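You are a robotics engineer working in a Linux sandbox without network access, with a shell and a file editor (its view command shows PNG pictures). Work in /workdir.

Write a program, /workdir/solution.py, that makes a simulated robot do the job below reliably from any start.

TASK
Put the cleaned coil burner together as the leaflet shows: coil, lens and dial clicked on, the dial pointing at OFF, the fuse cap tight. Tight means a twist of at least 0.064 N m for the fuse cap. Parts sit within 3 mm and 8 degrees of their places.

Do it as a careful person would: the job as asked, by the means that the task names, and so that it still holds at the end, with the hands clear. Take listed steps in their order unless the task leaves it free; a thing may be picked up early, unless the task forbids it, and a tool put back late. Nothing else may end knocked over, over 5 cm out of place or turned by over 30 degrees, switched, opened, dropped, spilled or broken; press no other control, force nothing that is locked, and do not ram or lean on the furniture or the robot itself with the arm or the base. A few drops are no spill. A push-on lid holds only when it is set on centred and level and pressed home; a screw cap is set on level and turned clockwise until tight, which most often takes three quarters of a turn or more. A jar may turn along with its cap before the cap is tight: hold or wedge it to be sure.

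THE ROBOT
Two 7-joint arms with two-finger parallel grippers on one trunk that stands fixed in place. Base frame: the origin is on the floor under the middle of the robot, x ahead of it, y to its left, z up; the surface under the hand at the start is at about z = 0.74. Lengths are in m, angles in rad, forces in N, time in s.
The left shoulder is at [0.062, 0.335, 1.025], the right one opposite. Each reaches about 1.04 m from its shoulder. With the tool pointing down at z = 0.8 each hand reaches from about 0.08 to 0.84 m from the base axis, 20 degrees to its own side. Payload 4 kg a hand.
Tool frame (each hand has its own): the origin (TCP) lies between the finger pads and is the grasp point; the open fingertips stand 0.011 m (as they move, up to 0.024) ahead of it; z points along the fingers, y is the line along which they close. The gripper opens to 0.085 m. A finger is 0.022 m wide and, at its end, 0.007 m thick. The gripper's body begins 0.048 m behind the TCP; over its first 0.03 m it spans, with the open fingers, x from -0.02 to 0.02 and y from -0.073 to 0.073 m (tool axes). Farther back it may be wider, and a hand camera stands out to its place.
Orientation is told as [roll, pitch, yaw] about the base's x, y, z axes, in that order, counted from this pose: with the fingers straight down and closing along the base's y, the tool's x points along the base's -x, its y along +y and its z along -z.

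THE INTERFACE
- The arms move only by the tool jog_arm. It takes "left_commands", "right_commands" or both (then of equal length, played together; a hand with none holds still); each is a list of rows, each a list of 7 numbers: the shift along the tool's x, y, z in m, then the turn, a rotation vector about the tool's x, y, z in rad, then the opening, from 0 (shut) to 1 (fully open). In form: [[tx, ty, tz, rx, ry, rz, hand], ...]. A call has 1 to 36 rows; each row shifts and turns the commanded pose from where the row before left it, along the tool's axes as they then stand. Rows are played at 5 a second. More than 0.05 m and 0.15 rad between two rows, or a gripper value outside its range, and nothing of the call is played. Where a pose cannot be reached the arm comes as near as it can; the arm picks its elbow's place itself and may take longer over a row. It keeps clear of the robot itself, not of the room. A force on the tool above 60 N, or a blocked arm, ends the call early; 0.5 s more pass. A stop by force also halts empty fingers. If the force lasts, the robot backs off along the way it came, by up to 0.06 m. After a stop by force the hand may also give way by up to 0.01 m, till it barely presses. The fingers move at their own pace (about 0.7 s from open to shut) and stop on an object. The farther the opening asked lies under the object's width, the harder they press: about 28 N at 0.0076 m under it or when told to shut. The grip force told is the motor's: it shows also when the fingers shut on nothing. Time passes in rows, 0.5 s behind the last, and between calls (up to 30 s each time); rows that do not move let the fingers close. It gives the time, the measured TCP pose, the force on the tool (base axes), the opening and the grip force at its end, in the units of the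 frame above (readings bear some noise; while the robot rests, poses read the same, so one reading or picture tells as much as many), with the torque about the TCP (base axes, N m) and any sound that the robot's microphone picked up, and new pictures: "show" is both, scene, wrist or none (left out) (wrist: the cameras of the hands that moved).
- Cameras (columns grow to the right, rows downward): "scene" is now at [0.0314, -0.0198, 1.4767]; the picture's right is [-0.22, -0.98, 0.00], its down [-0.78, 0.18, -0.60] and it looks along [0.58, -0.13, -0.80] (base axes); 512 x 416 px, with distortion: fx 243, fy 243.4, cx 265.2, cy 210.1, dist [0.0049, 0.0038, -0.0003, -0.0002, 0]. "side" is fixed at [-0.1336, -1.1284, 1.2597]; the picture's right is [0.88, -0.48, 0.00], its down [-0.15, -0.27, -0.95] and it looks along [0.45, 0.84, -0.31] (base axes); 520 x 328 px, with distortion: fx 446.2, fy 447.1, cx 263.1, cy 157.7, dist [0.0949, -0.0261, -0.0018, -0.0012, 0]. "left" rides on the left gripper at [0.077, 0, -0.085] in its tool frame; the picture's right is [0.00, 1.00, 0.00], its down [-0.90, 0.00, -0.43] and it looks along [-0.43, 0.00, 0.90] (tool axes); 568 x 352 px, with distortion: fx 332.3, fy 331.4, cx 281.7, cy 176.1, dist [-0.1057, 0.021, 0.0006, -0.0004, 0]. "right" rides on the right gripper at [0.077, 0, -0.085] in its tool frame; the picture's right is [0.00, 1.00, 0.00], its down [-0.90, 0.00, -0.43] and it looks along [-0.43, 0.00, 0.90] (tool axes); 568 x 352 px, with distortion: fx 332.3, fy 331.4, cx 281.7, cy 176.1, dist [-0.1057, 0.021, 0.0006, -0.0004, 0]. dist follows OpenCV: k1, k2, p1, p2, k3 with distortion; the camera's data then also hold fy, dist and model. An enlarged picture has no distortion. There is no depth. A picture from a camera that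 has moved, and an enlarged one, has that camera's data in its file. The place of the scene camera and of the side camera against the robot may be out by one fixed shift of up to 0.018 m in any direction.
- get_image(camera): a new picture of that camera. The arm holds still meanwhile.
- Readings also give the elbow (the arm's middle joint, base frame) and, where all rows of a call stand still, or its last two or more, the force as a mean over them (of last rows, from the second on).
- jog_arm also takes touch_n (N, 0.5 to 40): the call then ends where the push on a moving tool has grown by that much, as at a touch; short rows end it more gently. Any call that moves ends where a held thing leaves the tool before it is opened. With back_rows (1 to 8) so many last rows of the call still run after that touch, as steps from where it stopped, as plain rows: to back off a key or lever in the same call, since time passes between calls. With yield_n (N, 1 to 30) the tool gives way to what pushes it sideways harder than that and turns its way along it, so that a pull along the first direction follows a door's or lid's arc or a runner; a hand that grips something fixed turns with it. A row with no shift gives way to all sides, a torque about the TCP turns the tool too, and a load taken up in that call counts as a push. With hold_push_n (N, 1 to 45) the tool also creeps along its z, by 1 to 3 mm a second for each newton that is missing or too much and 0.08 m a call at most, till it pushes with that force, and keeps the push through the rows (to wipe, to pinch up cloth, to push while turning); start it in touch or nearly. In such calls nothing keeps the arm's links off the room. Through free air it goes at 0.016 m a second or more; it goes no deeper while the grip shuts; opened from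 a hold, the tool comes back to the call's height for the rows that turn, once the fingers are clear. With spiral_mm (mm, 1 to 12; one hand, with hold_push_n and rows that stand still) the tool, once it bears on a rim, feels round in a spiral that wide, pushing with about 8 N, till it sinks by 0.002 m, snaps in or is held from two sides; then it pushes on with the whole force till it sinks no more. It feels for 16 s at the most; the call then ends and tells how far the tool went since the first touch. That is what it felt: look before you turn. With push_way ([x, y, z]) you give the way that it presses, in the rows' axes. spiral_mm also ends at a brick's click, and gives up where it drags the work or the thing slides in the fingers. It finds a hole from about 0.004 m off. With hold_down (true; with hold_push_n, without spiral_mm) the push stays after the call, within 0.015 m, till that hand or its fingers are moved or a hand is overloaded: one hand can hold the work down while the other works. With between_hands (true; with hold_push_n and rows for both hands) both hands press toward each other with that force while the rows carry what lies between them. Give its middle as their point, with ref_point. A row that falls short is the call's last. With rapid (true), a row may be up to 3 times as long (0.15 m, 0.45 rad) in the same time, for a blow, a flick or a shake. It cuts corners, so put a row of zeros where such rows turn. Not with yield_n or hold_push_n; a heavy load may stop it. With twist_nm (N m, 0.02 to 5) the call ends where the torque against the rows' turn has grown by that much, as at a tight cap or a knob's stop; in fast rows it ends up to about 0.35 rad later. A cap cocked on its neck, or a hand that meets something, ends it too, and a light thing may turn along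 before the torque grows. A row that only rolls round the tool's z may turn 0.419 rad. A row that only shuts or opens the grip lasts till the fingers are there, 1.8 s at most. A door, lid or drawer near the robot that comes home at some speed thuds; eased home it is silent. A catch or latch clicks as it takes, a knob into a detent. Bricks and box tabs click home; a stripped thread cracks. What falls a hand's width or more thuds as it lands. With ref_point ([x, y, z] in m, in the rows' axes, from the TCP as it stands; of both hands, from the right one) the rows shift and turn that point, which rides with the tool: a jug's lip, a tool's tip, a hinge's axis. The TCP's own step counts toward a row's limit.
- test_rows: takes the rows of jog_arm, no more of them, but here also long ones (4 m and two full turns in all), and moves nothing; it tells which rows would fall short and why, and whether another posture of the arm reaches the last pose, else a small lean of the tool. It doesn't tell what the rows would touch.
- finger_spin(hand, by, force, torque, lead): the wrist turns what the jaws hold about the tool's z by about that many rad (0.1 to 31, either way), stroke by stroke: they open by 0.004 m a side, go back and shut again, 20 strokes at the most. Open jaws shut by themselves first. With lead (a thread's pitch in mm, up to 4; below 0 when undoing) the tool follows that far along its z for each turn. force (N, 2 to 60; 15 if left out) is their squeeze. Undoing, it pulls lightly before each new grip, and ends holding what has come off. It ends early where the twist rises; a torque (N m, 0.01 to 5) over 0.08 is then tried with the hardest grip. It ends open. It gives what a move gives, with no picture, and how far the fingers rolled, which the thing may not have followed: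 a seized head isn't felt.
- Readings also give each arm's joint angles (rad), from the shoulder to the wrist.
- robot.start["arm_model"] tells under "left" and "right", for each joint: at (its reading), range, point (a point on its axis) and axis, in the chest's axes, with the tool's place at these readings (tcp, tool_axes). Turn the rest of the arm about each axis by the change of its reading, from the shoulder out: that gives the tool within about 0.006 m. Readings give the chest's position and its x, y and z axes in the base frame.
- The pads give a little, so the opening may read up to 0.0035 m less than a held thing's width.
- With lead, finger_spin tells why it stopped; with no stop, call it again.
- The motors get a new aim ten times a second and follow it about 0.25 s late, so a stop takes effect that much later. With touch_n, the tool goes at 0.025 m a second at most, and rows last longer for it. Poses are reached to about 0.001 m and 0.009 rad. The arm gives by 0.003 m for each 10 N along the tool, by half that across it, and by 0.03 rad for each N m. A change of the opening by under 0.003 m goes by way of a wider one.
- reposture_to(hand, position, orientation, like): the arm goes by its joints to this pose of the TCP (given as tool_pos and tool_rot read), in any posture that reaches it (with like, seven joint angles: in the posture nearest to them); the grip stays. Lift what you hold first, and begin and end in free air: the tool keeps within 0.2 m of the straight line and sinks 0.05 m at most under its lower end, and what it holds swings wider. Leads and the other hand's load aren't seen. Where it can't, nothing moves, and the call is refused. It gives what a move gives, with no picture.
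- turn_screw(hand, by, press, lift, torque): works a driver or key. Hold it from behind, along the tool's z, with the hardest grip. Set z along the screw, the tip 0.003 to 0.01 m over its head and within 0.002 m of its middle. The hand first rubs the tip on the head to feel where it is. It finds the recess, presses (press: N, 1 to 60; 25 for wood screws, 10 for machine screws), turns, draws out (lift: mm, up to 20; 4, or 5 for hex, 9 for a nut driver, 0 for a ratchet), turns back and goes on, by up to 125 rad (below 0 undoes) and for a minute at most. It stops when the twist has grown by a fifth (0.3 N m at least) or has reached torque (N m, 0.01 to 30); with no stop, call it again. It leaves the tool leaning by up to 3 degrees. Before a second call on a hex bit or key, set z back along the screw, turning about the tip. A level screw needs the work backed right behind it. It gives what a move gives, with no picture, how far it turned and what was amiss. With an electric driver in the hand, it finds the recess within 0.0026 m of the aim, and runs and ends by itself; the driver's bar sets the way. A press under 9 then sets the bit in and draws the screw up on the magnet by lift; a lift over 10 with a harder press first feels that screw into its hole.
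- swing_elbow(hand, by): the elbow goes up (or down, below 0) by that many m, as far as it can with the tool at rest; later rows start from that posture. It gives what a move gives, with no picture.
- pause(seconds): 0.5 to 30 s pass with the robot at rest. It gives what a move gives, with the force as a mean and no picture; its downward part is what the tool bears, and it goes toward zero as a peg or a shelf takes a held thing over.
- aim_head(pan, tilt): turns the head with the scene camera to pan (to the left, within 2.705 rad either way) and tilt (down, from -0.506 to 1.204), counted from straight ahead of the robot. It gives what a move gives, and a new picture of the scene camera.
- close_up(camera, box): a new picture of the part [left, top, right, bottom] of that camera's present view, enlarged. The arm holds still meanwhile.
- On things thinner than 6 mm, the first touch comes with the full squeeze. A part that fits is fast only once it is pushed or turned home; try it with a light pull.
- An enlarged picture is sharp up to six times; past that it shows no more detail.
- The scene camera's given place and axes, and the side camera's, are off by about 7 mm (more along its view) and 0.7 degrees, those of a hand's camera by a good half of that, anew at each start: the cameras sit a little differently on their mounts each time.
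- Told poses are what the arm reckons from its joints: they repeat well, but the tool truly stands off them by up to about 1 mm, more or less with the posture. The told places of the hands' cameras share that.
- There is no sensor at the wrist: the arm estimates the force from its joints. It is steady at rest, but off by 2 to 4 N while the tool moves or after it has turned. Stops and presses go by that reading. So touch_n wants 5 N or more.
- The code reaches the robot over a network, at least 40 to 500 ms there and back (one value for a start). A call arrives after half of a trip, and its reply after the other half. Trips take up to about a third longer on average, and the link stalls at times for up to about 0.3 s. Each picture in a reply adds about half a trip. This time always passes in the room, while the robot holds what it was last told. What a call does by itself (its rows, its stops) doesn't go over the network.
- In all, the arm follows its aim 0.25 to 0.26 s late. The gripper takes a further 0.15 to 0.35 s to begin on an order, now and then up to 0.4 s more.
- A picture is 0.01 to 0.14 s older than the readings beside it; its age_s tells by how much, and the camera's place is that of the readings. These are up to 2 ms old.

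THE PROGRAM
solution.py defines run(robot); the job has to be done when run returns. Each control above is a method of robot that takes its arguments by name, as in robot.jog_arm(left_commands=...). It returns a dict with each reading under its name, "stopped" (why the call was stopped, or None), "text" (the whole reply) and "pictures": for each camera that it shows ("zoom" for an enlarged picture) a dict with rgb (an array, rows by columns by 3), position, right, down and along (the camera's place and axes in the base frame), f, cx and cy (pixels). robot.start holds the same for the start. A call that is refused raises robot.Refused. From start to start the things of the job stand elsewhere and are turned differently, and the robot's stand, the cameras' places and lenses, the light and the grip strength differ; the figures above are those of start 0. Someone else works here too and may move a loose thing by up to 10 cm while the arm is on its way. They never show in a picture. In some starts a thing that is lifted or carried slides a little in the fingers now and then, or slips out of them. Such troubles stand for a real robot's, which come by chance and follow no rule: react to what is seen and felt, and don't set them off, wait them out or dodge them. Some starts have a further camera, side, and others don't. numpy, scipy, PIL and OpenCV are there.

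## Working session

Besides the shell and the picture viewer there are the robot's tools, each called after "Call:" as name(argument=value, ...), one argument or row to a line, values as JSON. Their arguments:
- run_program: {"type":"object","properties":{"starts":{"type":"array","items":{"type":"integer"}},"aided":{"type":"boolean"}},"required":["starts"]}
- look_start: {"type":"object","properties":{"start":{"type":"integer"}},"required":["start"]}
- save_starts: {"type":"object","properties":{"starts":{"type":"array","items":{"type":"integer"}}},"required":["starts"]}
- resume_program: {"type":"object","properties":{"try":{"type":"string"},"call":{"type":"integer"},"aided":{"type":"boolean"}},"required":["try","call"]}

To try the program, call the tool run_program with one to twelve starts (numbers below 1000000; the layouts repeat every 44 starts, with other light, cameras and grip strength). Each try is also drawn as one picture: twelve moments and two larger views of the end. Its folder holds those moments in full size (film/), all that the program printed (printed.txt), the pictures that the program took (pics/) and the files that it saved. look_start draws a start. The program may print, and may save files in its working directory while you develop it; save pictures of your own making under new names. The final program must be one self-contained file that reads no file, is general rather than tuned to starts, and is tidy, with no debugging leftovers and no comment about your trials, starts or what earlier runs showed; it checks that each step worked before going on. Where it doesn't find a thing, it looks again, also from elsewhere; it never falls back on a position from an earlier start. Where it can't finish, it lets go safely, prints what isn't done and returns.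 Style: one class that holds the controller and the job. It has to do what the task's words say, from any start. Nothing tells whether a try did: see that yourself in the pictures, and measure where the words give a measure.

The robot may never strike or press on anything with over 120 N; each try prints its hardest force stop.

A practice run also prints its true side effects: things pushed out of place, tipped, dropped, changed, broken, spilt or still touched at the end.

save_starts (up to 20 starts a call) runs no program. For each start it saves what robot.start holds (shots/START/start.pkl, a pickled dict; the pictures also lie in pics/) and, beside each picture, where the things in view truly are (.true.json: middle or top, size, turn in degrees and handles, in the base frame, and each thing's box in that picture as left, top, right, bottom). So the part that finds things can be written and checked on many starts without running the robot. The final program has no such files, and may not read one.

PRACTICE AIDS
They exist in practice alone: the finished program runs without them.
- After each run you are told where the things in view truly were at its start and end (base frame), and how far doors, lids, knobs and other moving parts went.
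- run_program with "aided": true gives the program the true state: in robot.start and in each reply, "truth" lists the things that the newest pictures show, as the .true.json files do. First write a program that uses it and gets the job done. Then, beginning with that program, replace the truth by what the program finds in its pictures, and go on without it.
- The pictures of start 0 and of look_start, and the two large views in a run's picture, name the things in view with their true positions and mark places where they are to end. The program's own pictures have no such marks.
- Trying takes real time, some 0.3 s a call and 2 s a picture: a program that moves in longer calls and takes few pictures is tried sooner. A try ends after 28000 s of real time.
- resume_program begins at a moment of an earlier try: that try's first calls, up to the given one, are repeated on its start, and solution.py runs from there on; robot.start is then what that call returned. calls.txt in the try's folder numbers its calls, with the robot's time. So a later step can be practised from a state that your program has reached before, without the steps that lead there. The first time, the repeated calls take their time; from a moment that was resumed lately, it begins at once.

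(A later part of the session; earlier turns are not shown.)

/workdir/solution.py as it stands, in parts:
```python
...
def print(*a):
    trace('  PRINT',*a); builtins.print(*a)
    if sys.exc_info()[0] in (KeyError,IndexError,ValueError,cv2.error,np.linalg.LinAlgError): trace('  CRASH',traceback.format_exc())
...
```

Call:
run_program(
  starts=[52,53,56,57],
  aided=true,
)

```text
start 52: the program ran to its end; ended at 566 s after 288 calls; force stops 0; side effects: none; picture: runs/029_start52/film.png
truly, at the start (base frame, m): drip bowl middle [0.302, 0.281, 0.759], turned 71.0 degrees; trim ring middle [0.487, 0.252, 0.755], turned -81.0 degrees; fuse middle [0.281, -0.081, 0.766], turned -90.0 degrees; crumb tray middle [0.252, -0.183, 0.762], turned 121.0 degrees; heating coil middle [0.479, -0.11, 0.76], turned -167.0 degrees; heat dial middle [0.283, 0.054, 0.76], turned -35.0 degrees; lamp lens middle [0.205, 0.198, 0.747], turned 155.0 degrees; fuse cap middle [0.21, 0.02, 0.753], turned 32.0 degrees; yellow shaker middle [0.611, 0.339, 0.766], turned -90.0 degrees; white cruet middle [0.616, 0.269, 0.778], turned -50.0 degrees; green teacup middle [0.624, 0.189, 0.773], turned -90.0 degrees; coil burner middle [0.452, 0.054, 0.784], turned -90.0 degrees; blue napkin middle [0.544, 0.504, 0.761], its own corners [[0.491, 0.618, 0.741], [0.535, 0.514, 0.741], [0.585, 0.408, 0.741], [0.589, 0.56, 0.742]], 21% lying open; bamboo board middle [0.401, 0.054, 0.752], turned -90.0 degrees; sesame tin middle [0.506, -0.31, 0.759], turned -82.0 degrees; starch packet middle [0.421, -0.353, 0.758], turned -85.0 degrees
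truly, at the end (base frame, m): drip bowl middle [0.477, 0.054, 0.787], turned 48.0 degrees; trim ring middle [0.475, 0.054, 0.805], turned -105.0 degrees; fuse middle [0.375, -0.001, 0.816], turned -88.0 degrees; crumb tray middle [0.476, 0.02, 0.773], turned -90.0 degrees; heating coil middle [0.474, 0.053, 0.808], turned -90.0 degrees; heat dial middle [0.375, 0.054, 0.811], turned -90.0 degrees; lamp lens middle [0.375, 0.108, 0.808], turned 158.0 degrees; fuse cap middle [0.375, 0.0, 0.823], turned 12.0 degrees; mirin flask middle [0.341, -0.355, 0.756], turned -94.0 degrees; starch packet middle [0.421, -0.353, 0.758], turned -85.0 degrees; tamari flask middle [0.266, -0.355, 0.756], turned -87.0 degrees; ginger tin middle [0.511, -0.39, 0.76], turned -102.0 degrees; sesame tin middle [0.506, -0.31, 0.759], turned -82.0 degrees; dinner tray middle [0.344, 0.534, 0.749], turned -90.0 degrees; brown carton left wall middle [0.366, -0.525, 0.748], turned to 2.0 degrees (shut 90.0, open 0.0); brown carton left bottom flap middle [0.286, -0.525, 0.748], turned to 0.0 degrees (shut 90.0, open 0.0)
truly, parts that move: brown carton left wall turns from 90 (shut) to 0 (open) degrees: 2 at the start, 2 to 2 on the way, 2 at the end; brown carton left bottom flap turns from 90 (shut) to 0 (open) degrees: 0 at the start, 0 to 0 on the way, 0 at the end
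The burner is assembled.

start 53: the program ran to its end; ended at 522 s after 295 calls; force stops 0; side effects: none; picture: runs/029_start53/film.png
truly, at the start (base frame, m): drip bowl middle [0.356, 0.204, 0.759], turned -90.0 degrees; trim ring middle [0.521, 0.204, 0.755], turned -90.0 degrees; fuse middle [0.331, -0.131, 0.766], turned -90.0 degrees; crumb tray middle [0.387, -0.216, 0.762], turned -90.0 degrees; heating coil middle [0.534, -0.218, 0.76], turned -83.0 degrees; heat dial middle [0.301, 0.031, 0.76], turned -116.0 degrees; lamp lens middle [0.407, 0.12, 0.757], turned -93.0 degrees; fuse cap middle [0.365, -0.016, 0.763], turned -167.0 degrees; sesame tin middle [0.556, -0.36, 0.759], turned -82.0 degrees; starch packet middle [0.471, -0.403, 0.758], turned -85.0 degrees; coil burner middle [0.502, 0.004, 0.784], turned -90.0 degrees; mirin flask middle [0.391, -0.405, 0.756], turned -94.0 degrees; ginger tin middle [0.561, -0.44, 0.76], turned -102.0 degrees; bamboo board middle [0.451, 0.004, 0.752], turned -90.0 degrees; tamari flask middle [0.316, -0.405, 0.756], turned -87.0 degrees; white cruet middle [0.666, 0.219, 0.778], turned -50.0 degrees
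truly, at the end (base frame, m): drip bowl middle [0.526, 0.003, 0.787], turned -112.0 degrees; trim ring middle [0.524, 0.004, 0.805], turned -112.0 degrees; fuse middle [0.424, -0.05, 0.816], turned -92.0 degrees; crumb tray middle [0.526, -0.029, 0.773], turned -90.0 degrees; heating coil middle [0.523, 0.003, 0.808], turned -90.0 degrees; heat dial middle [0.424, 0.004, 0.811], turned -90.0 degrees; lamp lens middle [0.424, 0.058, 0.808], turned -94.0 degrees; fuse cap middle [0.424, -0.05, 0.823], turned 173.0 degrees; mirin flask middle [0.391, -0.405, 0.756], turned -94.0 degrees; tamari flask middle [0.316, -0.405, 0.756], turned -87.0 degrees; starch packet middle [0.471, -0.403, 0.758], turned -85.0 degrees; dinner tray middle [0.394, 0.484, 0.749], turned -90.0 degrees; sesame tin middle [0.556, -0.36, 0.759], turned -82.0 degrees; ginger tin middle [0.561, -0.44, 0.76], turned -102.0 degrees; brown carton left bottom flap middle [0.336, -0.575, 0.748], turned to 0.0 degrees (shut 90.0, open 0.0); brown carton left wall middle [0.416, -0.575, 0.748], turned to 2.0 degrees (shut 90.0, open 0.0)
truly, parts that move: brown carton left bottom flap turns from 90 (shut) to 0 (open) degrees: 0 at the start, 0 to 0 on the way, 0 at the end; brown carton left wall turns from 90 (shut) to 0 (open) degrees: 2 at the start, 2 to 2 on the way, 2 at the end
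The burner is assembled.

start 56: the program ran to its end; ended at 522 s after 276 calls; force stops 0; side effects: none; picture: runs/029_start56/film.png
truly, at the start (base frame, m): drip bowl middle [0.371, 0.345, 0.759], turned 68.0 degrees; trim ring middle [0.571, 0.304, 0.755], turned -90.0 degrees; fuse middle [0.381, -0.031, 0.766], turned -90.0 degrees; crumb tray middle [0.387, -0.127, 0.762], turned 129.0 degrees; heating coil middle [0.617, -0.15, 0.76], turned -98.0 degrees; heat dial middle [0.372, 0.083, 0.76], turned -7.0 degrees; lamp lens middle [0.442, 0.218, 0.757], turned 63.0 degrees; fuse cap middle [0.352, 0.035, 0.763], turned 28.0 degrees; sesame tin middle [0.606, -0.26, 0.759], turned -82.0 degrees; starch packet middle [0.521, -0.303, 0.758], turned -85.0 degrees; mirin flask middle [0.441, -0.305, 0.756], turned -94.0 degrees; ginger tin middle [0.611, -0.34, 0.76], turned -102.0 degrees; tamari flask middle [0.366, -0.305, 0.756], turned -87.0 degrees; coil burner middle [0.552, 0.104, 0.784], turned -90.0 degrees; bamboo board middle [0.501, 0.104, 0.752], turned -90.0 degrees; white cruet middle [0.716, 0.319, 0.778], turned -50.0 degrees
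truly, at the end (base frame, m): drip bowl middle [0.576, 0.104, 0.787], turned 45.0 degrees; trim ring middle [0.576, 0.104, 0.805], turned -113.0 degrees; fuse middle [0.475, 0.05, 0.816], turned -68.0 degrees; crumb tray middle [0.576, 0.071, 0.773], turned -90.0 degrees; heating coil middle [0.574, 0.103, 0.808], turned -90.0 degrees; heat dial middle [0.475, 0.104, 0.811], turned -90.0 degrees; lamp lens middle [0.475, 0.158, 0.808], turned 62.0 degrees; fuse cap middle [0.475, 0.05, 0.823], turned 46.0 degrees; tamari flask middle [0.366, -0.305, 0.756], turned -87.0 degrees; mirin flask middle [0.441, -0.305, 0.756], turned -94.0 degrees; brown carton left bottom flap middle [0.386, -0.475, 0.748], turned to 0.0 degrees (shut 90.0, open 0.0); brown carton left wall middle [0.466, -0.475, 0.748], turned to 2.0 degrees (shut 90.0, open 0.0); brown carton front bottom flap middle [0.382, -0.505, 0.742], turned to 0.0 degrees (shut 90.0, open 0.0); starch packet middle [0.521, -0.303, 0.758], turned -85.0 degrees; brown carton middle [0.466, -0.505, 0.742], turned -90.0 degrees; dinner tray middle [0.444, 0.584, 0.749], turned -90.0 degrees
truly, parts that move: brown carton left bottom flap turns from 90 (shut) to 0 (open) degrees: 0 at the start, 0 to 0 on the way, 0 at the end; brown carton left wall turns from 90 (shut) to 0 (open) degrees: 2 at the start, 2 to 2 on the way, 2 at the end; brown carton front bottom flap turns from 90 (shut) to 0 (open) degrees: 0 at the start, 0 to 0 on the way, 0 at the end
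The burner is assembled.

start 57: the program ran to its end; ended at 598 s after 309 calls; force stops 0; side effects: none; picture: runs/029_start57/film.png
truly, at the start (base frame, m): drip bowl middle [0.262, 0.166, 0.759], turned -33.0 degrees; trim ring middle [0.471, 0.154, 0.755], turned -90.0 degrees; fuse middle [0.281, -0.181, 0.766], turned -90.0 degrees; crumb tray middle [0.279, -0.273, 0.762], turned 15.0 degrees; heating coil middle [0.506, -0.274, 0.76], turned -96.0 degrees; heat dial middle [0.246, -0.055, 0.76], turned -138.0 degrees; lamp lens middle [0.304, 0.039, 0.757], turned -5.0 degrees; fuse cap middle [0.24, -0.141, 0.763], turned -57.0 degrees; coil burner middle [0.452, -0.046, 0.784], turned -90.0 degrees; white cruet middle [0.616, 0.169, 0.778], turned -50.0 degrees; green teacup middle [0.624, 0.089, 0.773], turned -90.0 degrees; yellow shaker middle [0.611, 0.239, 0.766], turned -90.0 degrees; bamboo board middle [0.401, -0.046, 0.752], turned -90.0 degrees; sesame tin middle [0.506, -0.41, 0.759], turned -82.0 degrees; starch packet middle [0.421, -0.453, 0.758], turned -85.0 degrees; mirin flask middle [0.341, -0.455, 0.756], turned -94.0 degrees
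truly, at the end (base frame, m): drip bowl middle [0.476, -0.046, 0.787], turned -34.0 degrees; trim ring middle [0.475, -0.045, 0.805], turned -106.0 degrees; fuse middle [0.375, -0.1, 0.816], turned -89.0 degrees; crumb tray middle [0.475, -0.08, 0.773], turned -90.0 degrees; heating coil middle [0.474, -0.047, 0.808], turned -90.0 degrees; heat dial middle [0.375, -0.046, 0.811], turned -90.0 degrees; lamp lens middle [0.375, 0.008, 0.808], turned -5.0 degrees; fuse cap middle [0.375, -0.1, 0.823], turned -75.0 degrees; mirin flask middle [0.341, -0.455, 0.756], turned -94.0 degrees; starch packet middle [0.421, -0.453, 0.758], turned -85.0 degrees; dinner tray middle [0.344, 0.434, 0.749], turned -90.0 degrees; tamari flask middle [0.266, -0.455, 0.756], turned -87.0 degrees; sesame tin middle [0.506, -0.41, 0.759], turned -82.0 degrees; blue napkin middle [0.544, 0.404, 0.761], its own corners [[0.491, 0.518, 0.741], [0.535, 0.414, 0.741], [0.585, 0.308, 0.741], [0.589, 0.46, 0.742]], 21% lying open; ginger tin middle [0.511, -0.49, 0.76], turned -102.0 degrees; brown carton left wall middle [0.366, -0.625, 0.748], turned to 2.0 degrees (shut 90.0, open 0.0)
truly, parts that move: brown carton left wall turns from 90 (shut) to 0 (open) degrees: 2 at the start, 2 to 2 on the way, 2 at the end; brown carton left top flap turns from 90 (shut) to 0 (open) degrees: 0 at the start, 0 to 0 on the way, 0 at the end
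The trim ring: stopped in row 11 (left hand): the held thing left the tool; the commanded pose is now the measured one.
The burner is assembled.
```

```bash
cd /workdir && cat src/[a-z]_*.py > solution.py && python3 -m pyflakes solution.py; python3 -m pycodestyle --max-line-length=120 solution.py 2>&1 | head; wc solution.py; grep -nE "open\(|pickle|truth|trace|print\(|import " solution.py; python3 - <<'EOF'
import re,ast
s=open('/workdir/solution.py').read()
t=ast.parse(s)
names=set()
for n in ast.walk(t):
    if isinstance(n,ast.FunctionDef): names.add(n.name)
for n in t.body:
    if isinstance(n,ast.Assign):
        for x in ast.walk(n.targets[0]):
            if isinstance(x,ast.Name): names.add(x.id)
print('unused',[n for n in names if len(re.findall(r'\b'+n+r'\b',s))<2])
EOF
cp -r src src_bak_029
```

```text
python3.13: No module named pycodestyle
 1673 10370 82867 solution.py
6:from contextlib import suppress
7:from itertools import product
8:from types import SimpleNamespace
10:import cv2
11:import numpy as np
12:from scipy.spatial.transform import Rotation
1647:                print(f"The {part.name}: {trouble}.")
1663:            print(f"Stopped: {trouble}.")
1667:            print(f"The hand stays above the table: {trouble}.")
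1669:        print("Not fitted: " + ", ".join(missing) + "." if missing else "The burner is assembled.")
unused ['run', '__init__']
python3.13: No module named pyflakes
```

Call:
run_program(
  starts=[31,32,33,34,35,36,37,38,39,40],
)

```text
start 31: the program ran to its end; ended at 642 s after 302 calls; force stops 0; side effects: none; picture: runs/030_start31/film.png
truly, at the start (base frame, m): drip bowl middle [0.314, 0.294, 0.759], turned 71.0 degrees; trim ring middle [0.49, 0.243, 0.755], turned 89.0 degrees; fuse middle [0.281, -0.081, 0.766], turned -90.0 degrees; crumb tray middle [0.329, -0.181, 0.762], turned 20.0 degrees; heating coil middle [0.516, -0.12, 0.76], turned 113.0 degrees; heat dial middle [0.229, 0.093, 0.757], turned 132.0 degrees; lamp lens middle [0.221, 0.198, 0.747], turned 174.0 degrees; fuse cap middle [0.268, 0.027, 0.763], turned -113.0 degrees; coil burner middle [0.452, 0.054, 0.784], turned -90.0 degrees; bamboo board middle [0.401, 0.054, 0.752], turned -90.0 degrees; blue napkin middle [0.544, 0.504, 0.761], its own corners [[0.491, 0.618, 0.741], [0.535, 0.514, 0.741], [0.585, 0.408, 0.741], [0.589, 0.56, 0.742]], 21% lying open; yellow shaker middle [0.611, 0.339, 0.766], turned -90.0 degrees; sesame tin middle [0.506, -0.31, 0.759], turned -82.0 degrees; burner leaflet middle [0.774, -0.038, 0.873], turned -90.0 degrees; white cruet middle [0.616, 0.269, 0.778], turned -50.0 degrees; starch packet middle [0.421, -0.353, 0.758], turned -85.0 degrees
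truly, at the end (base frame, m): drip bowl middle [0.476, 0.053, 0.787], turned 52.0 degrees; trim ring middle [0.475, 0.053, 0.805], turned 66.0 degrees; fuse middle [0.375, 0.001, 0.816], turned -91.0 degrees; crumb tray middle [0.474, 0.02, 0.773], turned -90.0 degrees; heating coil middle [0.474, 0.053, 0.808], turned -91.0 degrees; heat dial middle [0.375, 0.054, 0.811], turned -90.0 degrees; lamp lens middle [0.375, 0.108, 0.808], turned 159.0 degrees; fuse cap middle [0.375, 0.0, 0.823], turned -115.0 degrees; mirin flask middle [0.341, -0.355, 0.756], turned -94.0 degrees; starch packet middle [0.421, -0.353, 0.758], turned -85.0 degrees; tamari flask middle [0.266, -0.355, 0.756], turned -87.0 degrees; ginger tin middle [0.511, -0.39, 0.76], turned -102.0 degrees; sesame tin middle [0.506, -0.31, 0.759], turned -82.0 degrees; dinner tray middle [0.344, 0.534, 0.749], turned -90.0 degrees; brown carton left wall middle [0.366, -0.525, 0.748], turned to 2.0 degrees (shut 90.0, open 0.0); brown carton left bottom flap middle [0.286, -0.525, 0.748], turned to 0.0 degrees (shut 90.0, open 0.0)
truly, parts that move: brown carton left wall turns from 90 (shut) to 0 (open) degrees: 2 at the start, 2 to 2 on the way, 2 at the end; brown carton left bottom flap turns from 90 (shut) to 0 (open) degrees: 0 at the start, 0 to 0 on the way, 0 at the end; brown carton left top flap turns from 90 (shut) to 0 (open) degrees: 0 at the start, 0 to 0 on the way, 0 at the end
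The burner is assembled.

start 32: the program ran to its end; ended at 595 s after 304 calls; force stops 0; side effects: none; picture: runs/030_start32/film.png
truly, at the start (base frame, m): drip bowl middle [0.404, 0.262, 0.759], turned 80.0 degrees; trim ring middle [0.559, 0.212, 0.755], turned -87.0 degrees; fuse middle [0.431, -0.131, 0.766], turned -90.0 degrees; crumb tray middle [0.439, -0.238, 0.762], turned 12.0 degrees; heating coil middle [0.627, -0.238, 0.76], turned -114.0 degrees; heat dial middle [0.377, 0.011, 0.756], turned 36.0 degrees; lamp lens middle [0.459, 0.055, 0.757], turned -173.0 degrees; fuse cap middle [0.374, -0.085, 0.753], turned 19.0 degrees; coil burner middle [0.602, 0.004, 0.784], turned -90.0 degrees; dinner tray middle [0.494, 0.484, 0.749], turned -90.0 degrees; tamari flask middle [0.416, -0.405, 0.756], turned -87.0 degrees; bamboo board middle [0.551, 0.004, 0.752], turned -90.0 degrees; white cruet middle [0.766, 0.219, 0.778], turned -50.0 degrees; mirin flask middle [0.491, -0.405, 0.756], turned -94.0 degrees; yellow shaker middle [0.761, 0.289, 0.766], turned -90.0 degrees; green teacup middle [0.774, 0.139, 0.773], turned -90.0 degrees
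truly, at the end (base frame, m): drip bowl middle [0.627, 0.004, 0.787], turned 57.0 degrees; trim ring middle [0.626, 0.005, 0.805], turned -110.0 degrees; fuse middle [0.525, -0.049, 0.816], turned -91.0 degrees; crumb tray middle [0.626, -0.03, 0.773], turned -90.0 degrees; heating coil middle [0.624, 0.003, 0.808], turned -90.0 degrees; heat dial middle [0.525, 0.004, 0.811], turned -91.0 degrees; lamp lens middle [0.525, 0.058, 0.808], turned -174.0 degrees; fuse cap middle [0.525, -0.05, 0.823], turned 19.0 degrees; tamari flask middle [0.416, -0.405, 0.756], turned -87.0 degrees; mirin flask middle [0.491, -0.405, 0.756], turned -94.0 degrees; dinner tray middle [0.494, 0.484, 0.749], turned -90.0 degrees; starch packet middle [0.571, -0.403, 0.758], turned -85.0 degrees; brown carton left bottom flap middle [0.436, -0.575, 0.748], turned to 0.0 degrees (shut 90.0, open 0.0); brown carton front bottom flap middle [0.432, -0.605, 0.742], turned to 0.0 degrees (shut 90.0, open 0.0); brown carton left wall middle [0.516, -0.575, 0.748], turned to 2.0 degrees (shut 90.0, open 0.0); brown carton middle [0.516, -0.605, 0.742], turned -90.0 degrees
truly, parts that move: brown carton left bottom flap turns from 90 (shut) to 0 (open) degrees: 0 at the start, 0 to 0 on the way, 0 at the end; brown carton front bottom flap turns from 90 (shut) to 0 (open) degrees: 0 at the start, 0 to 0 on the way, 0 at the end; brown carton left wall turns from 90 (shut) to 0 (open) degrees: 2 at the start, 2 to 2 on the way, 2 at the end; brown carton left top flap turns from 90 (shut) to 0 (open) degrees: 0 at the start, 0 to 0 on the way, 0 at the end
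The burner is assembled.

start 33: the program ran to its end; ended at 584 s after 317 calls; force stops 0; side effects: none; picture: runs/030_start33/film.png
truly, at the start (base frame, m): drip bowl middle [0.43, 0.174, 0.759], turned -172.0 degrees; trim ring middle [0.626, 0.217, 0.755], turned 5.0 degrees; fuse middle [0.431, -0.131, 0.766], turned -90.0 degrees; crumb tray middle [0.457, -0.2, 0.762], turned -1.0 degrees; heating coil middle [0.664, -0.222, 0.76], turned 67.0 degrees; heat dial middle [0.409, -0.007, 0.76], turned -129.0 degrees; lamp lens middle [0.417, 0.053, 0.757], turned -64.0 degrees; fuse cap middle [0.431, -0.071, 0.763], turned -90.0 degrees; coil burner middle [0.602, 0.004, 0.784], turned -90.0 degrees; bamboo board middle [0.551, 0.004, 0.752], turned -90.0 degrees; tamari flask middle [0.416, -0.405, 0.756], turned -87.0 degrees; mirin flask middle [0.491, -0.405, 0.756], turned -94.0 degrees; starch packet middle [0.571, -0.403, 0.758], turned -85.0 degrees; sesame tin middle [0.656, -0.36, 0.759], turned -82.0 degrees; white cruet middle [0.766, 0.219, 0.778], turned -50.0 degrees
truly, at the end (base frame, m): drip bowl middle [0.626, 0.004, 0.787], turned -171.0 degrees; trim ring middle [0.626, 0.003, 0.805], turned -19.0 degrees; fuse middle [0.524, -0.049, 0.816], turned -89.0 degrees; crumb tray middle [0.624, -0.029, 0.773], turned -90.0 degrees; heating coil middle [0.624, 0.003, 0.808], turned -90.0 degrees; heat dial middle [0.525, 0.004, 0.811], turned -91.0 degrees; lamp lens middle [0.525, 0.058, 0.808], turned -65.0 degrees; fuse cap middle [0.525, -0.05, 0.823], turned -86.0 degrees; tamari flask middle [0.416, -0.405, 0.756], turned -87.0 degrees; mirin flask middle [0.491, -0.405, 0.756], turned -94.0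 degrees; dinner tray middle [0.494, 0.484, 0.749], turned -90.0 degrees; starch packet middle [0.571, -0.403, 0.758], turned -85.0 degrees; brown carton left bottom flap middle [0.436, -0.575, 0.748], turned to 0.0 degrees (shut 90.0, open 0.0); brown carton front bottom flap middle [0.432, -0.605, 0.742], turned to 0.0 degrees (shut 90.0, open 0.0); brown carton left wall middle [0.516, -0.575, 0.748], turned to 2.0 degrees (shut 90.0, open 0.0); brown carton middle [0.516, -0.605, 0.742], turned -90.0 degrees
truly, parts that move: brown carton left bottom flap turns from 90 (shut) to 0 (open) degrees: 0 at the start, 0 to 0 on the way, 0 at the end; brown carton front bottom flap turns from 90 (shut) to 0 (open) degrees: 0 at the start, 0 to 0 on the way, 0 at the end; brown carton left wall turns from 90 (shut) to 0 (open) degrees: 2 at the start, 2 to 2 on the way, 2 at the end; brown carton left top flap turns from 90 (shut) to 0 (open) degrees: 0 at the start, 0 to 0 on the way, 0 at the end
The burner is assembled.

start 34: the program ran to its end; ended at 617 s after 306 calls; force stops 0; side effects: none; picture: runs/030_start34/film.png
truly, at the start (base frame, m): drip bowl middle [0.417, 0.207, 0.759], turned -17.0 degrees; trim ring middle [0.602, 0.224, 0.755], turned -107.0 degrees; fuse middle [0.431, -0.131, 0.766], turned -90.0 degrees; crumb tray middle [0.483, -0.278, 0.762], turned 10.0 degrees; heating coil middle [0.674, -0.18, 0.76], turned 86.0 degrees; heat dial middle [0.457, 0.008, 0.76], turned -58.0 degrees; lamp lens middle [0.365, 0.029, 0.747], turned -82.0 degrees; fuse cap middle [0.358, -0.018, 0.753], turned 108.0 degrees; coil burner middle [0.602, 0.004, 0.784], turned -90.0 degrees; bamboo board middle [0.551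, 0.004, 0.752], turned -90.0 degrees; tamari flask middle [0.416, -0.405, 0.756], turned -87.0 degrees; mirin flask middle [0.491, -0.405, 0.756], turned -94.0 degrees; starch packet middle [0.571, -0.403, 0.758], turned -85.0 degrees
truly, at the end (base frame, m): drip bowl middle [0.627, 0.003, 0.787], turned -16.0 degrees; trim ring middle [0.626, 0.004, 0.805], turned -129.0 degrees; fuse middle [0.525, -0.05, 0.816], turned -86.0 degrees; crumb tray middle [0.627, -0.029, 0.773], turned -90.0 degrees; heating coil middle [0.624, 0.003, 0.808], turned -90.0 degrees; heat dial middle [0.525, 0.004, 0.811], turned -90.0 degrees; lamp lens middle [0.525, 0.058, 0.808], turned -104.0 degrees; fuse cap middle [0.525, -0.05, 0.823], turned 87.0 degrees; tamari flask middle [0.416, -0.405, 0.756], turned -87.0 degrees; mirin flask middle [0.491, -0.405, 0.756], turned -94.0 degrees; dinner tray middle [0.494, 0.484, 0.749], turned -90.0 degrees; starch packet middle [0.571, -0.403, 0.758], turned -85.0 degrees; brown carton left bottom flap middle [0.436, -0.575, 0.748], turned to 0.0 degrees (shut 90.0, open 0.0); brown carton front bottom flap middle [0.432, -0.605, 0.742], turned to 0.0 degrees (shut 90.0, open 0.0); brown carton left wall middle [0.516, -0.575, 0.748], turned to 2.0 degrees (shut 90.0, open 0.0); brown carton middle [0.516, -0.605, 0.742], turned -90.0 degrees
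truly, parts that move: brown carton left bottom flap turns from 90 (shut) to 0 (open) degrees: 0 at the start, 0 to 0 on the way, 0 at the end; brown carton front bottom flap turns from 90 (shut) to 0 (open) degrees: 0 at the start, 0 to 0 on the way, 0 at the end; brown carton left wall turns from 90 (shut) to 0 (open) degrees: 2 at the start, 2 to 2 on the way, 2 at the end; brown carton left top flap turns from 90 (shut) to 0 (open) degrees: 0 at the start, 0 to 0 on the way, 0 at the end
The heating coil: it no longer lies where it was seen.
The burner is assembled.

start 35: the program ran to its end; ended at 596 s after 295 calls; force stops 0; side effects: none; picture: runs/030_start35/film.png
truly, at the start (base frame, m): drip bowl middle [0.263, 0.172, 0.759], turned -8.0 degrees; trim ring middle [0.471, 0.154, 0.755], turned -90.0 degrees; crumb tray middle [0.27, -0.339, 0.762], turned -12.0 degrees; heating coil middle [0.503, -0.272, 0.76], turned 126.0 degrees; heat dial middle [0.298, -0.033, 0.76], turned -26.0 degrees; lamp lens middle [0.295, 0.035, 0.757], turned -96.0 degrees; fuse cap middle [0.224, -0.142, 0.753], turned -52.0 degrees; coil burner middle [0.452, -0.046, 0.784], turned -90.0 degrees; green teacup middle [0.624, 0.089, 0.773], turned -90.0 degrees; sesame tin middle [0.506, -0.41, 0.759], turned -82.0 degrees; bamboo board middle [0.401, -0.046, 0.752], turned -90.0 degrees; white cruet middle [0.616, 0.169, 0.778], turned -50.0 degrees; starch packet middle [0.421, -0.453, 0.758], turned -85.0 degrees; mirin flask middle [0.341, -0.455, 0.756], turned -94.0 degrees; ginger tin middle [0.511, -0.49, 0.76], turned -102.0 degrees; yellow shaker middle [0.611, 0.239, 0.766], turned -90.0 degrees
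truly, at the end (base frame, m): drip bowl middle [0.476, -0.046, 0.787], turned -8.0 degrees; trim ring middle [0.475, -0.046, 0.805], turned -113.0 degrees; crumb tray middle [0.475, -0.079, 0.773], turned -90.0 degrees; heating coil middle [0.474, -0.047, 0.808], turned -90.0 degrees; heat dial middle [0.375, -0.046, 0.811], turned -91.0 degrees; lamp lens middle [0.375, 0.008, 0.808], turned -95.0 degrees; fuse cap middle [0.375, -0.1, 0.823], turned -54.0 degrees; mirin flask middle [0.341, -0.455, 0.756], turned -94.0 degrees; dinner tray middle [0.344, 0.434, 0.749], turned -90.0 degrees; starch packet middle [0.421, -0.453, 0.758], turned -85.0 degrees; tamari flask middle [0.266, -0.455, 0.756], turned -87.0 degrees; sesame tin middle [0.506, -0.41, 0.759], turned -82.0 degrees; blue napkin middle [0.544, 0.404, 0.761], its own corners [[0.491, 0.518, 0.741], [0.535, 0.414, 0.741], [0.585, 0.308, 0.741], [0.589, 0.46, 0.742]], 21% lying open; ginger tin middle [0.511, -0.49, 0.76], turned -102.0 degrees; brown carton left wall middle [0.366, -0.625, 0.748], turned to 2.0 degrees (shut 90.0, open 0.0); brown carton left bottom flap middle [0.286, -0.625, 0.748], turned to 0.0 degrees (shut 90.0, open 0.0)
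truly, parts that move: brown carton left wall turns from 90 (shut) to 0 (open) degrees: 2 at the start, 2 to 2 on the way, 2 at the end; brown carton left bottom flap turns from 90 (shut) to 0 (open) degrees: 0 at the start, 0 to 0 on the way, 0 at the end; brown carton left top flap turns from 90 (shut) to 0 (open) degrees: 0 at the start, 0 to 0 on the way, 0 at the end
The burner is assembled.

start 36: the program ran to its end; ended at 515 s after 278 calls; force stops 0; side effects: none; picture: runs/030_start36/film.png
truly, at the start (base frame, m): drip bowl middle [0.359, 0.243, 0.759], turned 153.0 degrees; trim ring middle [0.571, 0.254, 0.755], turned -90.0 degrees; fuse middle [0.381, -0.081, 0.766], turned -90.0 degrees; crumb tray middle [0.368, -0.193, 0.762], turned -86.0 degrees; heating coil middle [0.623, -0.136, 0.76], turned -131.0 degrees; heat dial middle [0.324, 0.089, 0.756], turned -124.0 degrees; lamp lens middle [0.459, 0.204, 0.757], turned 56.0 degrees; fuse cap middle [0.34, -0.005, 0.763], turned 1.0 degrees; coil burner middle [0.552, 0.054, 0.784], turned -90.0 degrees; white cruet middle [0.716, 0.269, 0.778], turned -50.0 degrees; bamboo board middle [0.501, 0.054, 0.752], turned -90.0 degrees; yellow shaker middle [0.711, 0.339, 0.766], turned -90.0 degrees; dinner tray middle [0.444, 0.534, 0.749], turned -90.0 degrees; green teacup middle [0.724, 0.189, 0.773], turned -90.0 degrees; mirin flask middle [0.441, -0.355, 0.756], turned -94.0 degrees; tamari flask middle [0.366, -0.355, 0.756], turned -87.0 degrees
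truly, at the end (base frame, m): drip bowl middle [0.575, 0.054, 0.787], turned 130.0 degrees; trim ring middle [0.575, 0.054, 0.805], turned -113.0 degrees; fuse middle [0.474, 0.0, 0.816], turned -91.0 degrees; crumb tray middle [0.575, 0.02, 0.773], turned -90.0 degrees; heating coil middle [0.574, 0.053, 0.808], turned -90.0 degrees; heat dial middle [0.475, 0.054, 0.811], turned -90.0 degrees; lamp lens middle [0.475, 0.108, 0.808], turned 53.0 degrees; fuse cap middle [0.475, 0.0, 0.823], turned 1.0 degrees; tamari flask middle [0.366, -0.355, 0.756], turned -87.0 degrees; mirin flask middle [0.441, -0.355, 0.756], turned -94.0 degrees; starch packet middle [0.521, -0.353, 0.758], turned -85.0 degrees; brown carton left bottom flap middle [0.386, -0.525, 0.748], turned to 0.0 degrees (shut 90.0, open 0.0); dinner tray middle [0.444, 0.534, 0.749], turned -90.0 degrees; brown carton left wall middle [0.466, -0.525, 0.748], turned to 2.0 degrees (shut 90.0, open 0.0); brown carton front bottom flap middle [0.382, -0.555, 0.742], turned to 0.0 degrees (shut 90.0, open 0.0); brown carton middle [0.466, -0.555, 0.742], turned -90.0 degrees
truly, parts that move: brown carton left bottom flap turns from 90 (shut) to 0 (open) degrees: 0 at the start, 0 to 0 on the way, 0 at the end; brown carton left wall turns from 90 (shut) to 0 (open) degrees: 2 at the start, 2 to 2 on the way, 2 at the end; brown carton front bottom flap turns from 90 (shut) to 0 (open) degrees: 0 at the start, 0 to 0 on the way, 0 at the end
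The burner is assembled.

start 37: the program ran to its end; ended at 522 s after 285 calls; force stops 0; side effects: none; picture: runs/030_start37/film.png
truly, at the start (base frame, m): drip bowl middle [0.329, 0.249, 0.759], turned -143.0 degrees; trim ring middle [0.518, 0.229, 0.755], turned -168.0 degrees; fuse middle [0.331, -0.131, 0.766], turned -90.0 degrees; crumb tray middle [0.329, -0.208, 0.762], turned 158.0 degrees; heating coil middle [0.548, -0.216, 0.76], turned 9.0 degrees; heat dial middle [0.362, -0.024, 0.76], turned -19.0 degrees; lamp lens middle [0.317, 0.099, 0.757], turned 160.0 degrees; fuse cap middle [0.337, -0.091, 0.763], turned -176.0 degrees; coil burner middle [0.502, 0.004, 0.784], turned -90.0 degrees; mirin flask middle [0.391, -0.405, 0.756], turned -94.0 degrees; sesame tin middle [0.556, -0.36, 0.759], turned -82.0 degrees; starch packet middle [0.471, -0.403, 0.758], turned -85.0 degrees; bamboo board middle [0.451, 0.004, 0.752], turned -90.0 degrees; tamari flask middle [0.316, -0.405, 0.756], turned -87.0 degrees; white cruet middle [0.666, 0.219, 0.778], turned -50.0 degrees; green teacup middle [0.674, 0.139, 0.773], turned -90.0 degrees
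truly, at the end (base frame, m): drip bowl middle [0.526, 0.003, 0.787], turned -168.0 degrees; trim ring middle [0.526, 0.004, 0.805], turned 166.0 degrees; fuse middle [0.425, -0.051, 0.816], turned -90.0 degrees; crumb tray middle [0.525, -0.03, 0.773], turned -90.0 degrees; heating coil middle [0.524, 0.003, 0.808], turned -90.0 degrees; heat dial middle [0.425, 0.004, 0.811], turned -90.0 degrees; lamp lens middle [0.425, 0.058, 0.808], turned 162.0 degrees; fuse cap middle [0.425, -0.05, 0.823], turned -172.0 degrees; mirin flask middle [0.391, -0.405, 0.756], turned -94.0 degrees; tamari flask middle [0.316, -0.405, 0.756], turned -87.0 degrees; starch packet middle [0.471, -0.403, 0.758], turned -85.0 degrees; dinner tray middle [0.394, 0.484, 0.749], turned -90.0 degrees; sesame tin middle [0.556, -0.36, 0.759], turned -82.0 degrees; ginger tin middle [0.561, -0.44, 0.76], turned -102.0 degrees; brown carton left bottom flap middle [0.336, -0.575, 0.748], turned to 0.0 degrees (shut 90.0, open 0.0); brown carton left wall middle [0.416, -0.575, 0.748], turned to 2.0 degrees (shut 90.0, open 0.0)
truly, parts that move: brown carton left bottom flap turns from 90 (shut) to 0 (open) degrees: 0 at the start, 0 to 0 on the way, 0 at the end; brown carton left wall turns from 90 (shut) to 0 (open) degrees: 2 at the start, 2 to 2 on the way, 2 at the end
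The burner is assembled.

start 38: the program ran to its end; ended at 532 s after 291 calls; force stops 0; side effects: none; picture: runs/030_start38/film.png
truly, at the start (base frame, m): drip bowl middle [0.335, 0.196, 0.759], turned 81.0 degrees; trim ring middle [0.521, 0.154, 0.755], turned -90.0 degrees; fuse middle [0.331, -0.181, 0.766], turned -90.0 degrees; crumb tray middle [0.372, -0.277, 0.762], turned -54.0 degrees; heating coil middle [0.55, -0.208, 0.76], turned 21.0 degrees; heat dial middle [0.303, -0.042, 0.76], turned 13.0 degrees; lamp lens middle [0.331, 0.024, 0.757], turned -90.0 degrees; fuse cap middle [0.432, -0.155, 0.763], turned 45.0 degrees; sesame tin middle [0.556, -0.41, 0.759], turned -82.0 degrees; starch packet middle [0.471, -0.453, 0.758], turned -85.0 degrees; mirin flask middle [0.391, -0.455, 0.756], turned -94.0 degrees; ginger tin middle [0.561, -0.49, 0.76], turned -102.0 degrees; tamari flask middle [0.316, -0.455, 0.756], turned -87.0 degrees; coil burner middle [0.502, -0.046, 0.784], turned -90.0 degrees; bamboo board middle [0.451, -0.046, 0.752], turned -90.0 degrees; white cruet middle [0.666, 0.169, 0.778], turned -50.0 degrees
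truly, at the end (base frame, m): drip bowl middle [0.527, -0.047, 0.787], turned 84.0 degrees; trim ring middle [0.525, -0.045, 0.805], turned -112.0 degrees; fuse middle [0.425, -0.1, 0.816], turned -90.0 degrees; crumb tray middle [0.525, -0.079, 0.773], turned -90.0 degrees; heating coil middle [0.524, -0.047, 0.808], turned -90.0 degrees; heat dial middle [0.425, -0.046, 0.811], turned -90.0 degrees; lamp lens middle [0.425, 0.008, 0.808], turned -90.0 degrees; fuse cap middle [0.425, -0.1, 0.823], turned 47.0 degrees; mirin flask middle [0.391, -0.455, 0.756], turned -94.0 degrees; tamari flask middle [0.316, -0.455, 0.756], turned -87.0 degrees; dinner tray middle [0.394, 0.434, 0.749], turned -90.0 degrees; starch packet middle [0.471, -0.453, 0.758], turned -85.0 degrees; sesame tin middle [0.556, -0.41, 0.759], turned -82.0 degrees; ginger tin middle [0.561, -0.49, 0.76], turned -102.0 degrees; blue napkin middle [0.594, 0.404, 0.761], its own corners [[0.541, 0.518, 0.741], [0.585, 0.414, 0.741], [0.635, 0.308, 0.741], [0.639, 0.46, 0.742]], 21% lying open; brown carton left bottom flap middle [0.336, -0.625, 0.748], turned to 0.0 degrees (shut 90.0, open 0.0)
truly, parts that move: brown carton left bottom flap turns from 90 (shut) to 0 (open) degrees: 0 at the start, 0 to 0 on the way, 0 at the end; brown carton left wall turns from 90 (shut) to 0 (open) degrees: 2 at the start, 2 to 2 on the way, 2 at the end
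The drip bowl: it no longer lies where it was seen.
The burner is assembled.

start 39: the program ran to its end; ended at 651 s after 316 calls; force stops 0; side effects: none; picture: runs/030_start39/film.png
truly, at the start (base frame, m): drip bowl middle [0.389, 0.293, 0.759], turned -40.0 degrees; trim ring middle [0.571, 0.304, 0.755], turned -90.0 degrees; fuse middle [0.381, -0.031, 0.766], turned -90.0 degrees; crumb tray middle [0.401, -0.121, 0.762], turned -20.0 degrees; heating coil middle [0.608, -0.066, 0.76], turned 158.0 degrees; heat dial middle [0.373, 0.108, 0.76], turned -125.0 degrees; lamp lens middle [0.4, 0.17, 0.757], turned 164.0 degrees; fuse cap middle [0.397, 0.041, 0.763], turned 164.0 degrees; coil burner middle [0.552, 0.104, 0.784], turned -90.0 degrees; bamboo board middle [0.501, 0.104, 0.752], turned -90.0 degrees; tamari flask middle [0.366, -0.305, 0.756], turned -87.0 degrees; mirin flask middle [0.441, -0.305, 0.756], turned -94.0 degrees; white cruet middle [0.716, 0.319, 0.778], turned -50.0 degrees; starch packet middle [0.521, -0.303, 0.758], turned -85.0 degrees; yellow shaker middle [0.711, 0.389, 0.766], turned -90.0 degrees; green teacup middle [0.724, 0.239, 0.773], turned -90.0 degrees
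truly, at the end (base frame, m): drip bowl middle [0.577, 0.103, 0.787], turned -62.0 degrees; trim ring middle [0.575, 0.105, 0.805], turned -113.0 degrees; fuse middle [0.475, 0.049, 0.816], turned -66.0 degrees; crumb tray middle [0.574, 0.07, 0.773], turned -90.0 degrees; heating coil middle [0.574, 0.103, 0.808], turned -90.0 degrees; heat dial middle [0.475, 0.104, 0.811], turned -90.0 degrees; lamp lens middle [0.475, 0.158, 0.808], turned 163.0 degrees; fuse cap middle [0.475, 0.05, 0.823], turned 168.0 degrees; tamari flask middle [0.366, -0.305, 0.756], turned -87.0 degrees; mirin flask middle [0.441, -0.305, 0.756], turned -94.0 degrees; brown carton left bottom flap middle [0.386, -0.475, 0.748], turned to 0.0 degrees (shut 90.0, open 0.0); brown carton left wall middle [0.466, -0.475, 0.748], turned to 2.0 degrees (shut 90.0, open 0.0); brown carton front bottom flap middle [0.382, -0.505, 0.742], turned to 0.0 degrees (shut 90.0, open 0.0); starch packet middle [0.521, -0.303, 0.758], turned -85.0 degrees; brown carton middle [0.466, -0.505, 0.742], turned -90.0 degrees; dinner tray middle [0.444, 0.584, 0.749], turned -90.0 degrees
truly, parts that move: brown carton left bottom flap turns from 90 (shut) to 0 (open) degrees: 0 at the start, 0 to 0 on the way, 0 at the end; brown carton left wall turns from 90 (shut) to 0 (open) degrees: 2 at the start, 2 to 2 on the way, 2 at the end; brown carton front bottom flap turns from 90 (shut) to 0 (open) degrees: 0 at the start, 0 to 0 on the way, 0 at the end
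The heating coil: stopped in row 7 (right hand): the held thing left the tool; the commanded pose is now the measured one.
The fuse cap: it no longer lies where it was seen.
The burner is assembled.

start 40: the program ran to its end; ended at 683 s after 339 calls; force stops 0; side effects: none; picture: runs/030_start40/film.png
truly, at the start (base frame, m): drip bowl middle [0.377, 0.284, 0.759], turned -22.0 degrees; trim ring middle [0.571, 0.254, 0.755], turned -90.0 degrees; fuse middle [0.381, -0.081, 0.766], turned -90.0 degrees; crumb tray middle [0.535, -0.077, 0.762], turned -176.0 degrees; heating coil middle [0.592, -0.187, 0.76], turned 1.0 degrees; heat dial middle [0.397, 0.013, 0.76], turned 101.0 degrees; lamp lens middle [0.32, 0.132, 0.749], turned 92.0 degrees; fuse cap middle [0.315, -0.028, 0.753], turned 78.0 degrees; mirin flask middle [0.441, -0.355, 0.756], turned -94.0 degrees; tamari flask middle [0.366, -0.355, 0.756], turned -87.0 degrees; starch packet middle [0.521, -0.353, 0.758], turned -85.0 degrees; sesame tin middle [0.606, -0.31, 0.759], turned -82.0 degrees; coil burner middle [0.552, 0.054, 0.784], turned -90.0 degrees; yellow shaker middle [0.711, 0.339, 0.766], turned -90.0 degrees; white cruet middle [0.716, 0.269, 0.778], turned -50.0 degrees; dinner tray middle [0.444, 0.534, 0.749], turned -90.0 degrees
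truly, at the end (base frame, m): drip bowl middle [0.577, 0.054, 0.787], turned -44.0 degrees; trim ring middle [0.575, 0.054, 0.805], turned -112.0 degrees; fuse middle [0.475, 0.0, 0.816], turned -93.0 degrees; crumb tray middle [0.575, 0.021, 0.773], turned -90.0 degrees; heating coil middle [0.574, 0.053, 0.808], turned -90.0 degrees; heat dial middle [0.475, 0.054, 0.811], turned -90.0 degrees; lamp lens middle [0.475, 0.108, 0.808], turned -28.0 degrees; fuse cap middle [0.475, 0.0, 0.823], turned 56.0 degrees; tamari flask middle [0.366, -0.355, 0.756], turned -87.0 degrees; mirin flask middle [0.441, -0.355, 0.756], turned -94.0 degrees; starch packet middle [0.521, -0.353, 0.758], turned -85.0 degrees; brown carton left bottom flap middle [0.386, -0.525, 0.748], turned to 0.0 degrees (shut 90.0, open 0.0); dinner tray middle [0.444, 0.534, 0.749], turned -90.0 degrees; brown carton left wall middle [0.466, -0.525, 0.748], turned to 2.0 degrees (shut 90.0, open 0.0); brown carton front bottom flap middle [0.382, -0.555, 0.742], turned to 0.0 degrees (shut 90.0, open 0.0); brown carton middle [0.466, -0.555, 0.742], turned -90.0 degrees
truly, parts that move: brown carton left bottom flap turns from 90 (shut) to 0 (open) degrees: 0 at the start, 0 to 0 on the way, 0 at the end; brown carton left wall turns from 90 (shut) to 0 (open) degrees: 2 at the start, 2 to 2 on the way, 2 at the end; brown carton front bottom flap turns from 90 (shut) to 0 (open) degrees: 0 at the start, 0 to 0 on the way, 0 at the end
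The heating coil: it no longer lies where it was seen.
The burner is assembled.
```

```bash
cd /workdir && cat src/[a-z]_*.py | diff - solution.py && echo same && wc -l solution.py && ls runs | tail -15 && ls runs/030_start35 runs/030_start35/pics | head -100 && cat runs/030_start35/printed.txt
```

```text
same
1673 solution.py
028_start70
029_start52
029_start53
029_start56
029_start57
030_start31
030_start32
030_start33
030_start34
030_start35
030_start36
030_start37
030_start38
030_start39
030_start40
runs/030_start35:
calls.txt
film
film.png
pics
printed.txt
solution.py

runs/030_start35/pics:
000_left.json
000_left.png
000_right.json
000_right.png
000_scene.json
000_scene.png
000_side.json
000_side.png
004_scene.json
004_scene.png
005_zoom.json
005_zoom.png
006_zoom.json
006_zoom.png
007_zoom.json
007_zoom.png
008_zoom.json
008_zoom.png
009_zoom.json
009_zoom.png
010_zoom.json
010_zoom.png
013_zoom.json
013_zoom.png
015_zoom.json
015_zoom.png
016_zoom.json
016_zoom.png
019_zoom.json
019_zoom.png
020_zoom.json
020_zoom.png
026_zoom.json
026_zoom.png
027_zoom.json
027_zoom.png
028_zoom.json
028_zoom.png
029_zoom.json
029_zoom.png
030_zoom.json
030_zoom.png
031_zoom.json
031_zoom.png
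032_zoom.json
032_zoom.png
035_zoom.json
035_zoom.png
037_zoom.json
037_zoom.png
038_zoom.json
038_zoom.png
041_zoom.json
041_zoom.png
042_zoom.json
042_zoom.png
048_zoom.json
048_zoom.png
055_zoom.json
055_zoom.png
058_zoom.json
058_zoom.png
059_zoom.json
059_zoom.png
069_zoom.json
069_zoom.png
070_zoom.json
070_zoom.png
072_zoom.json
072_zoom.png
073_zoom.json
073_zoom.png
080_zoom.json
080_zoom.png
085_zoom.json
085_zoom.png
088_zoom.json
088_zoom.png
089_zoom.json
089_zoom.png
096_zoom.json
096_zoom.png
097_zoom.json
097_zoom.png
105_zoom.json
105_zoom.png
106_zoom.json
106_zoom.png
112_zoom.json
112_zoom.png
119_zoom.json
The burner is assembled.
```

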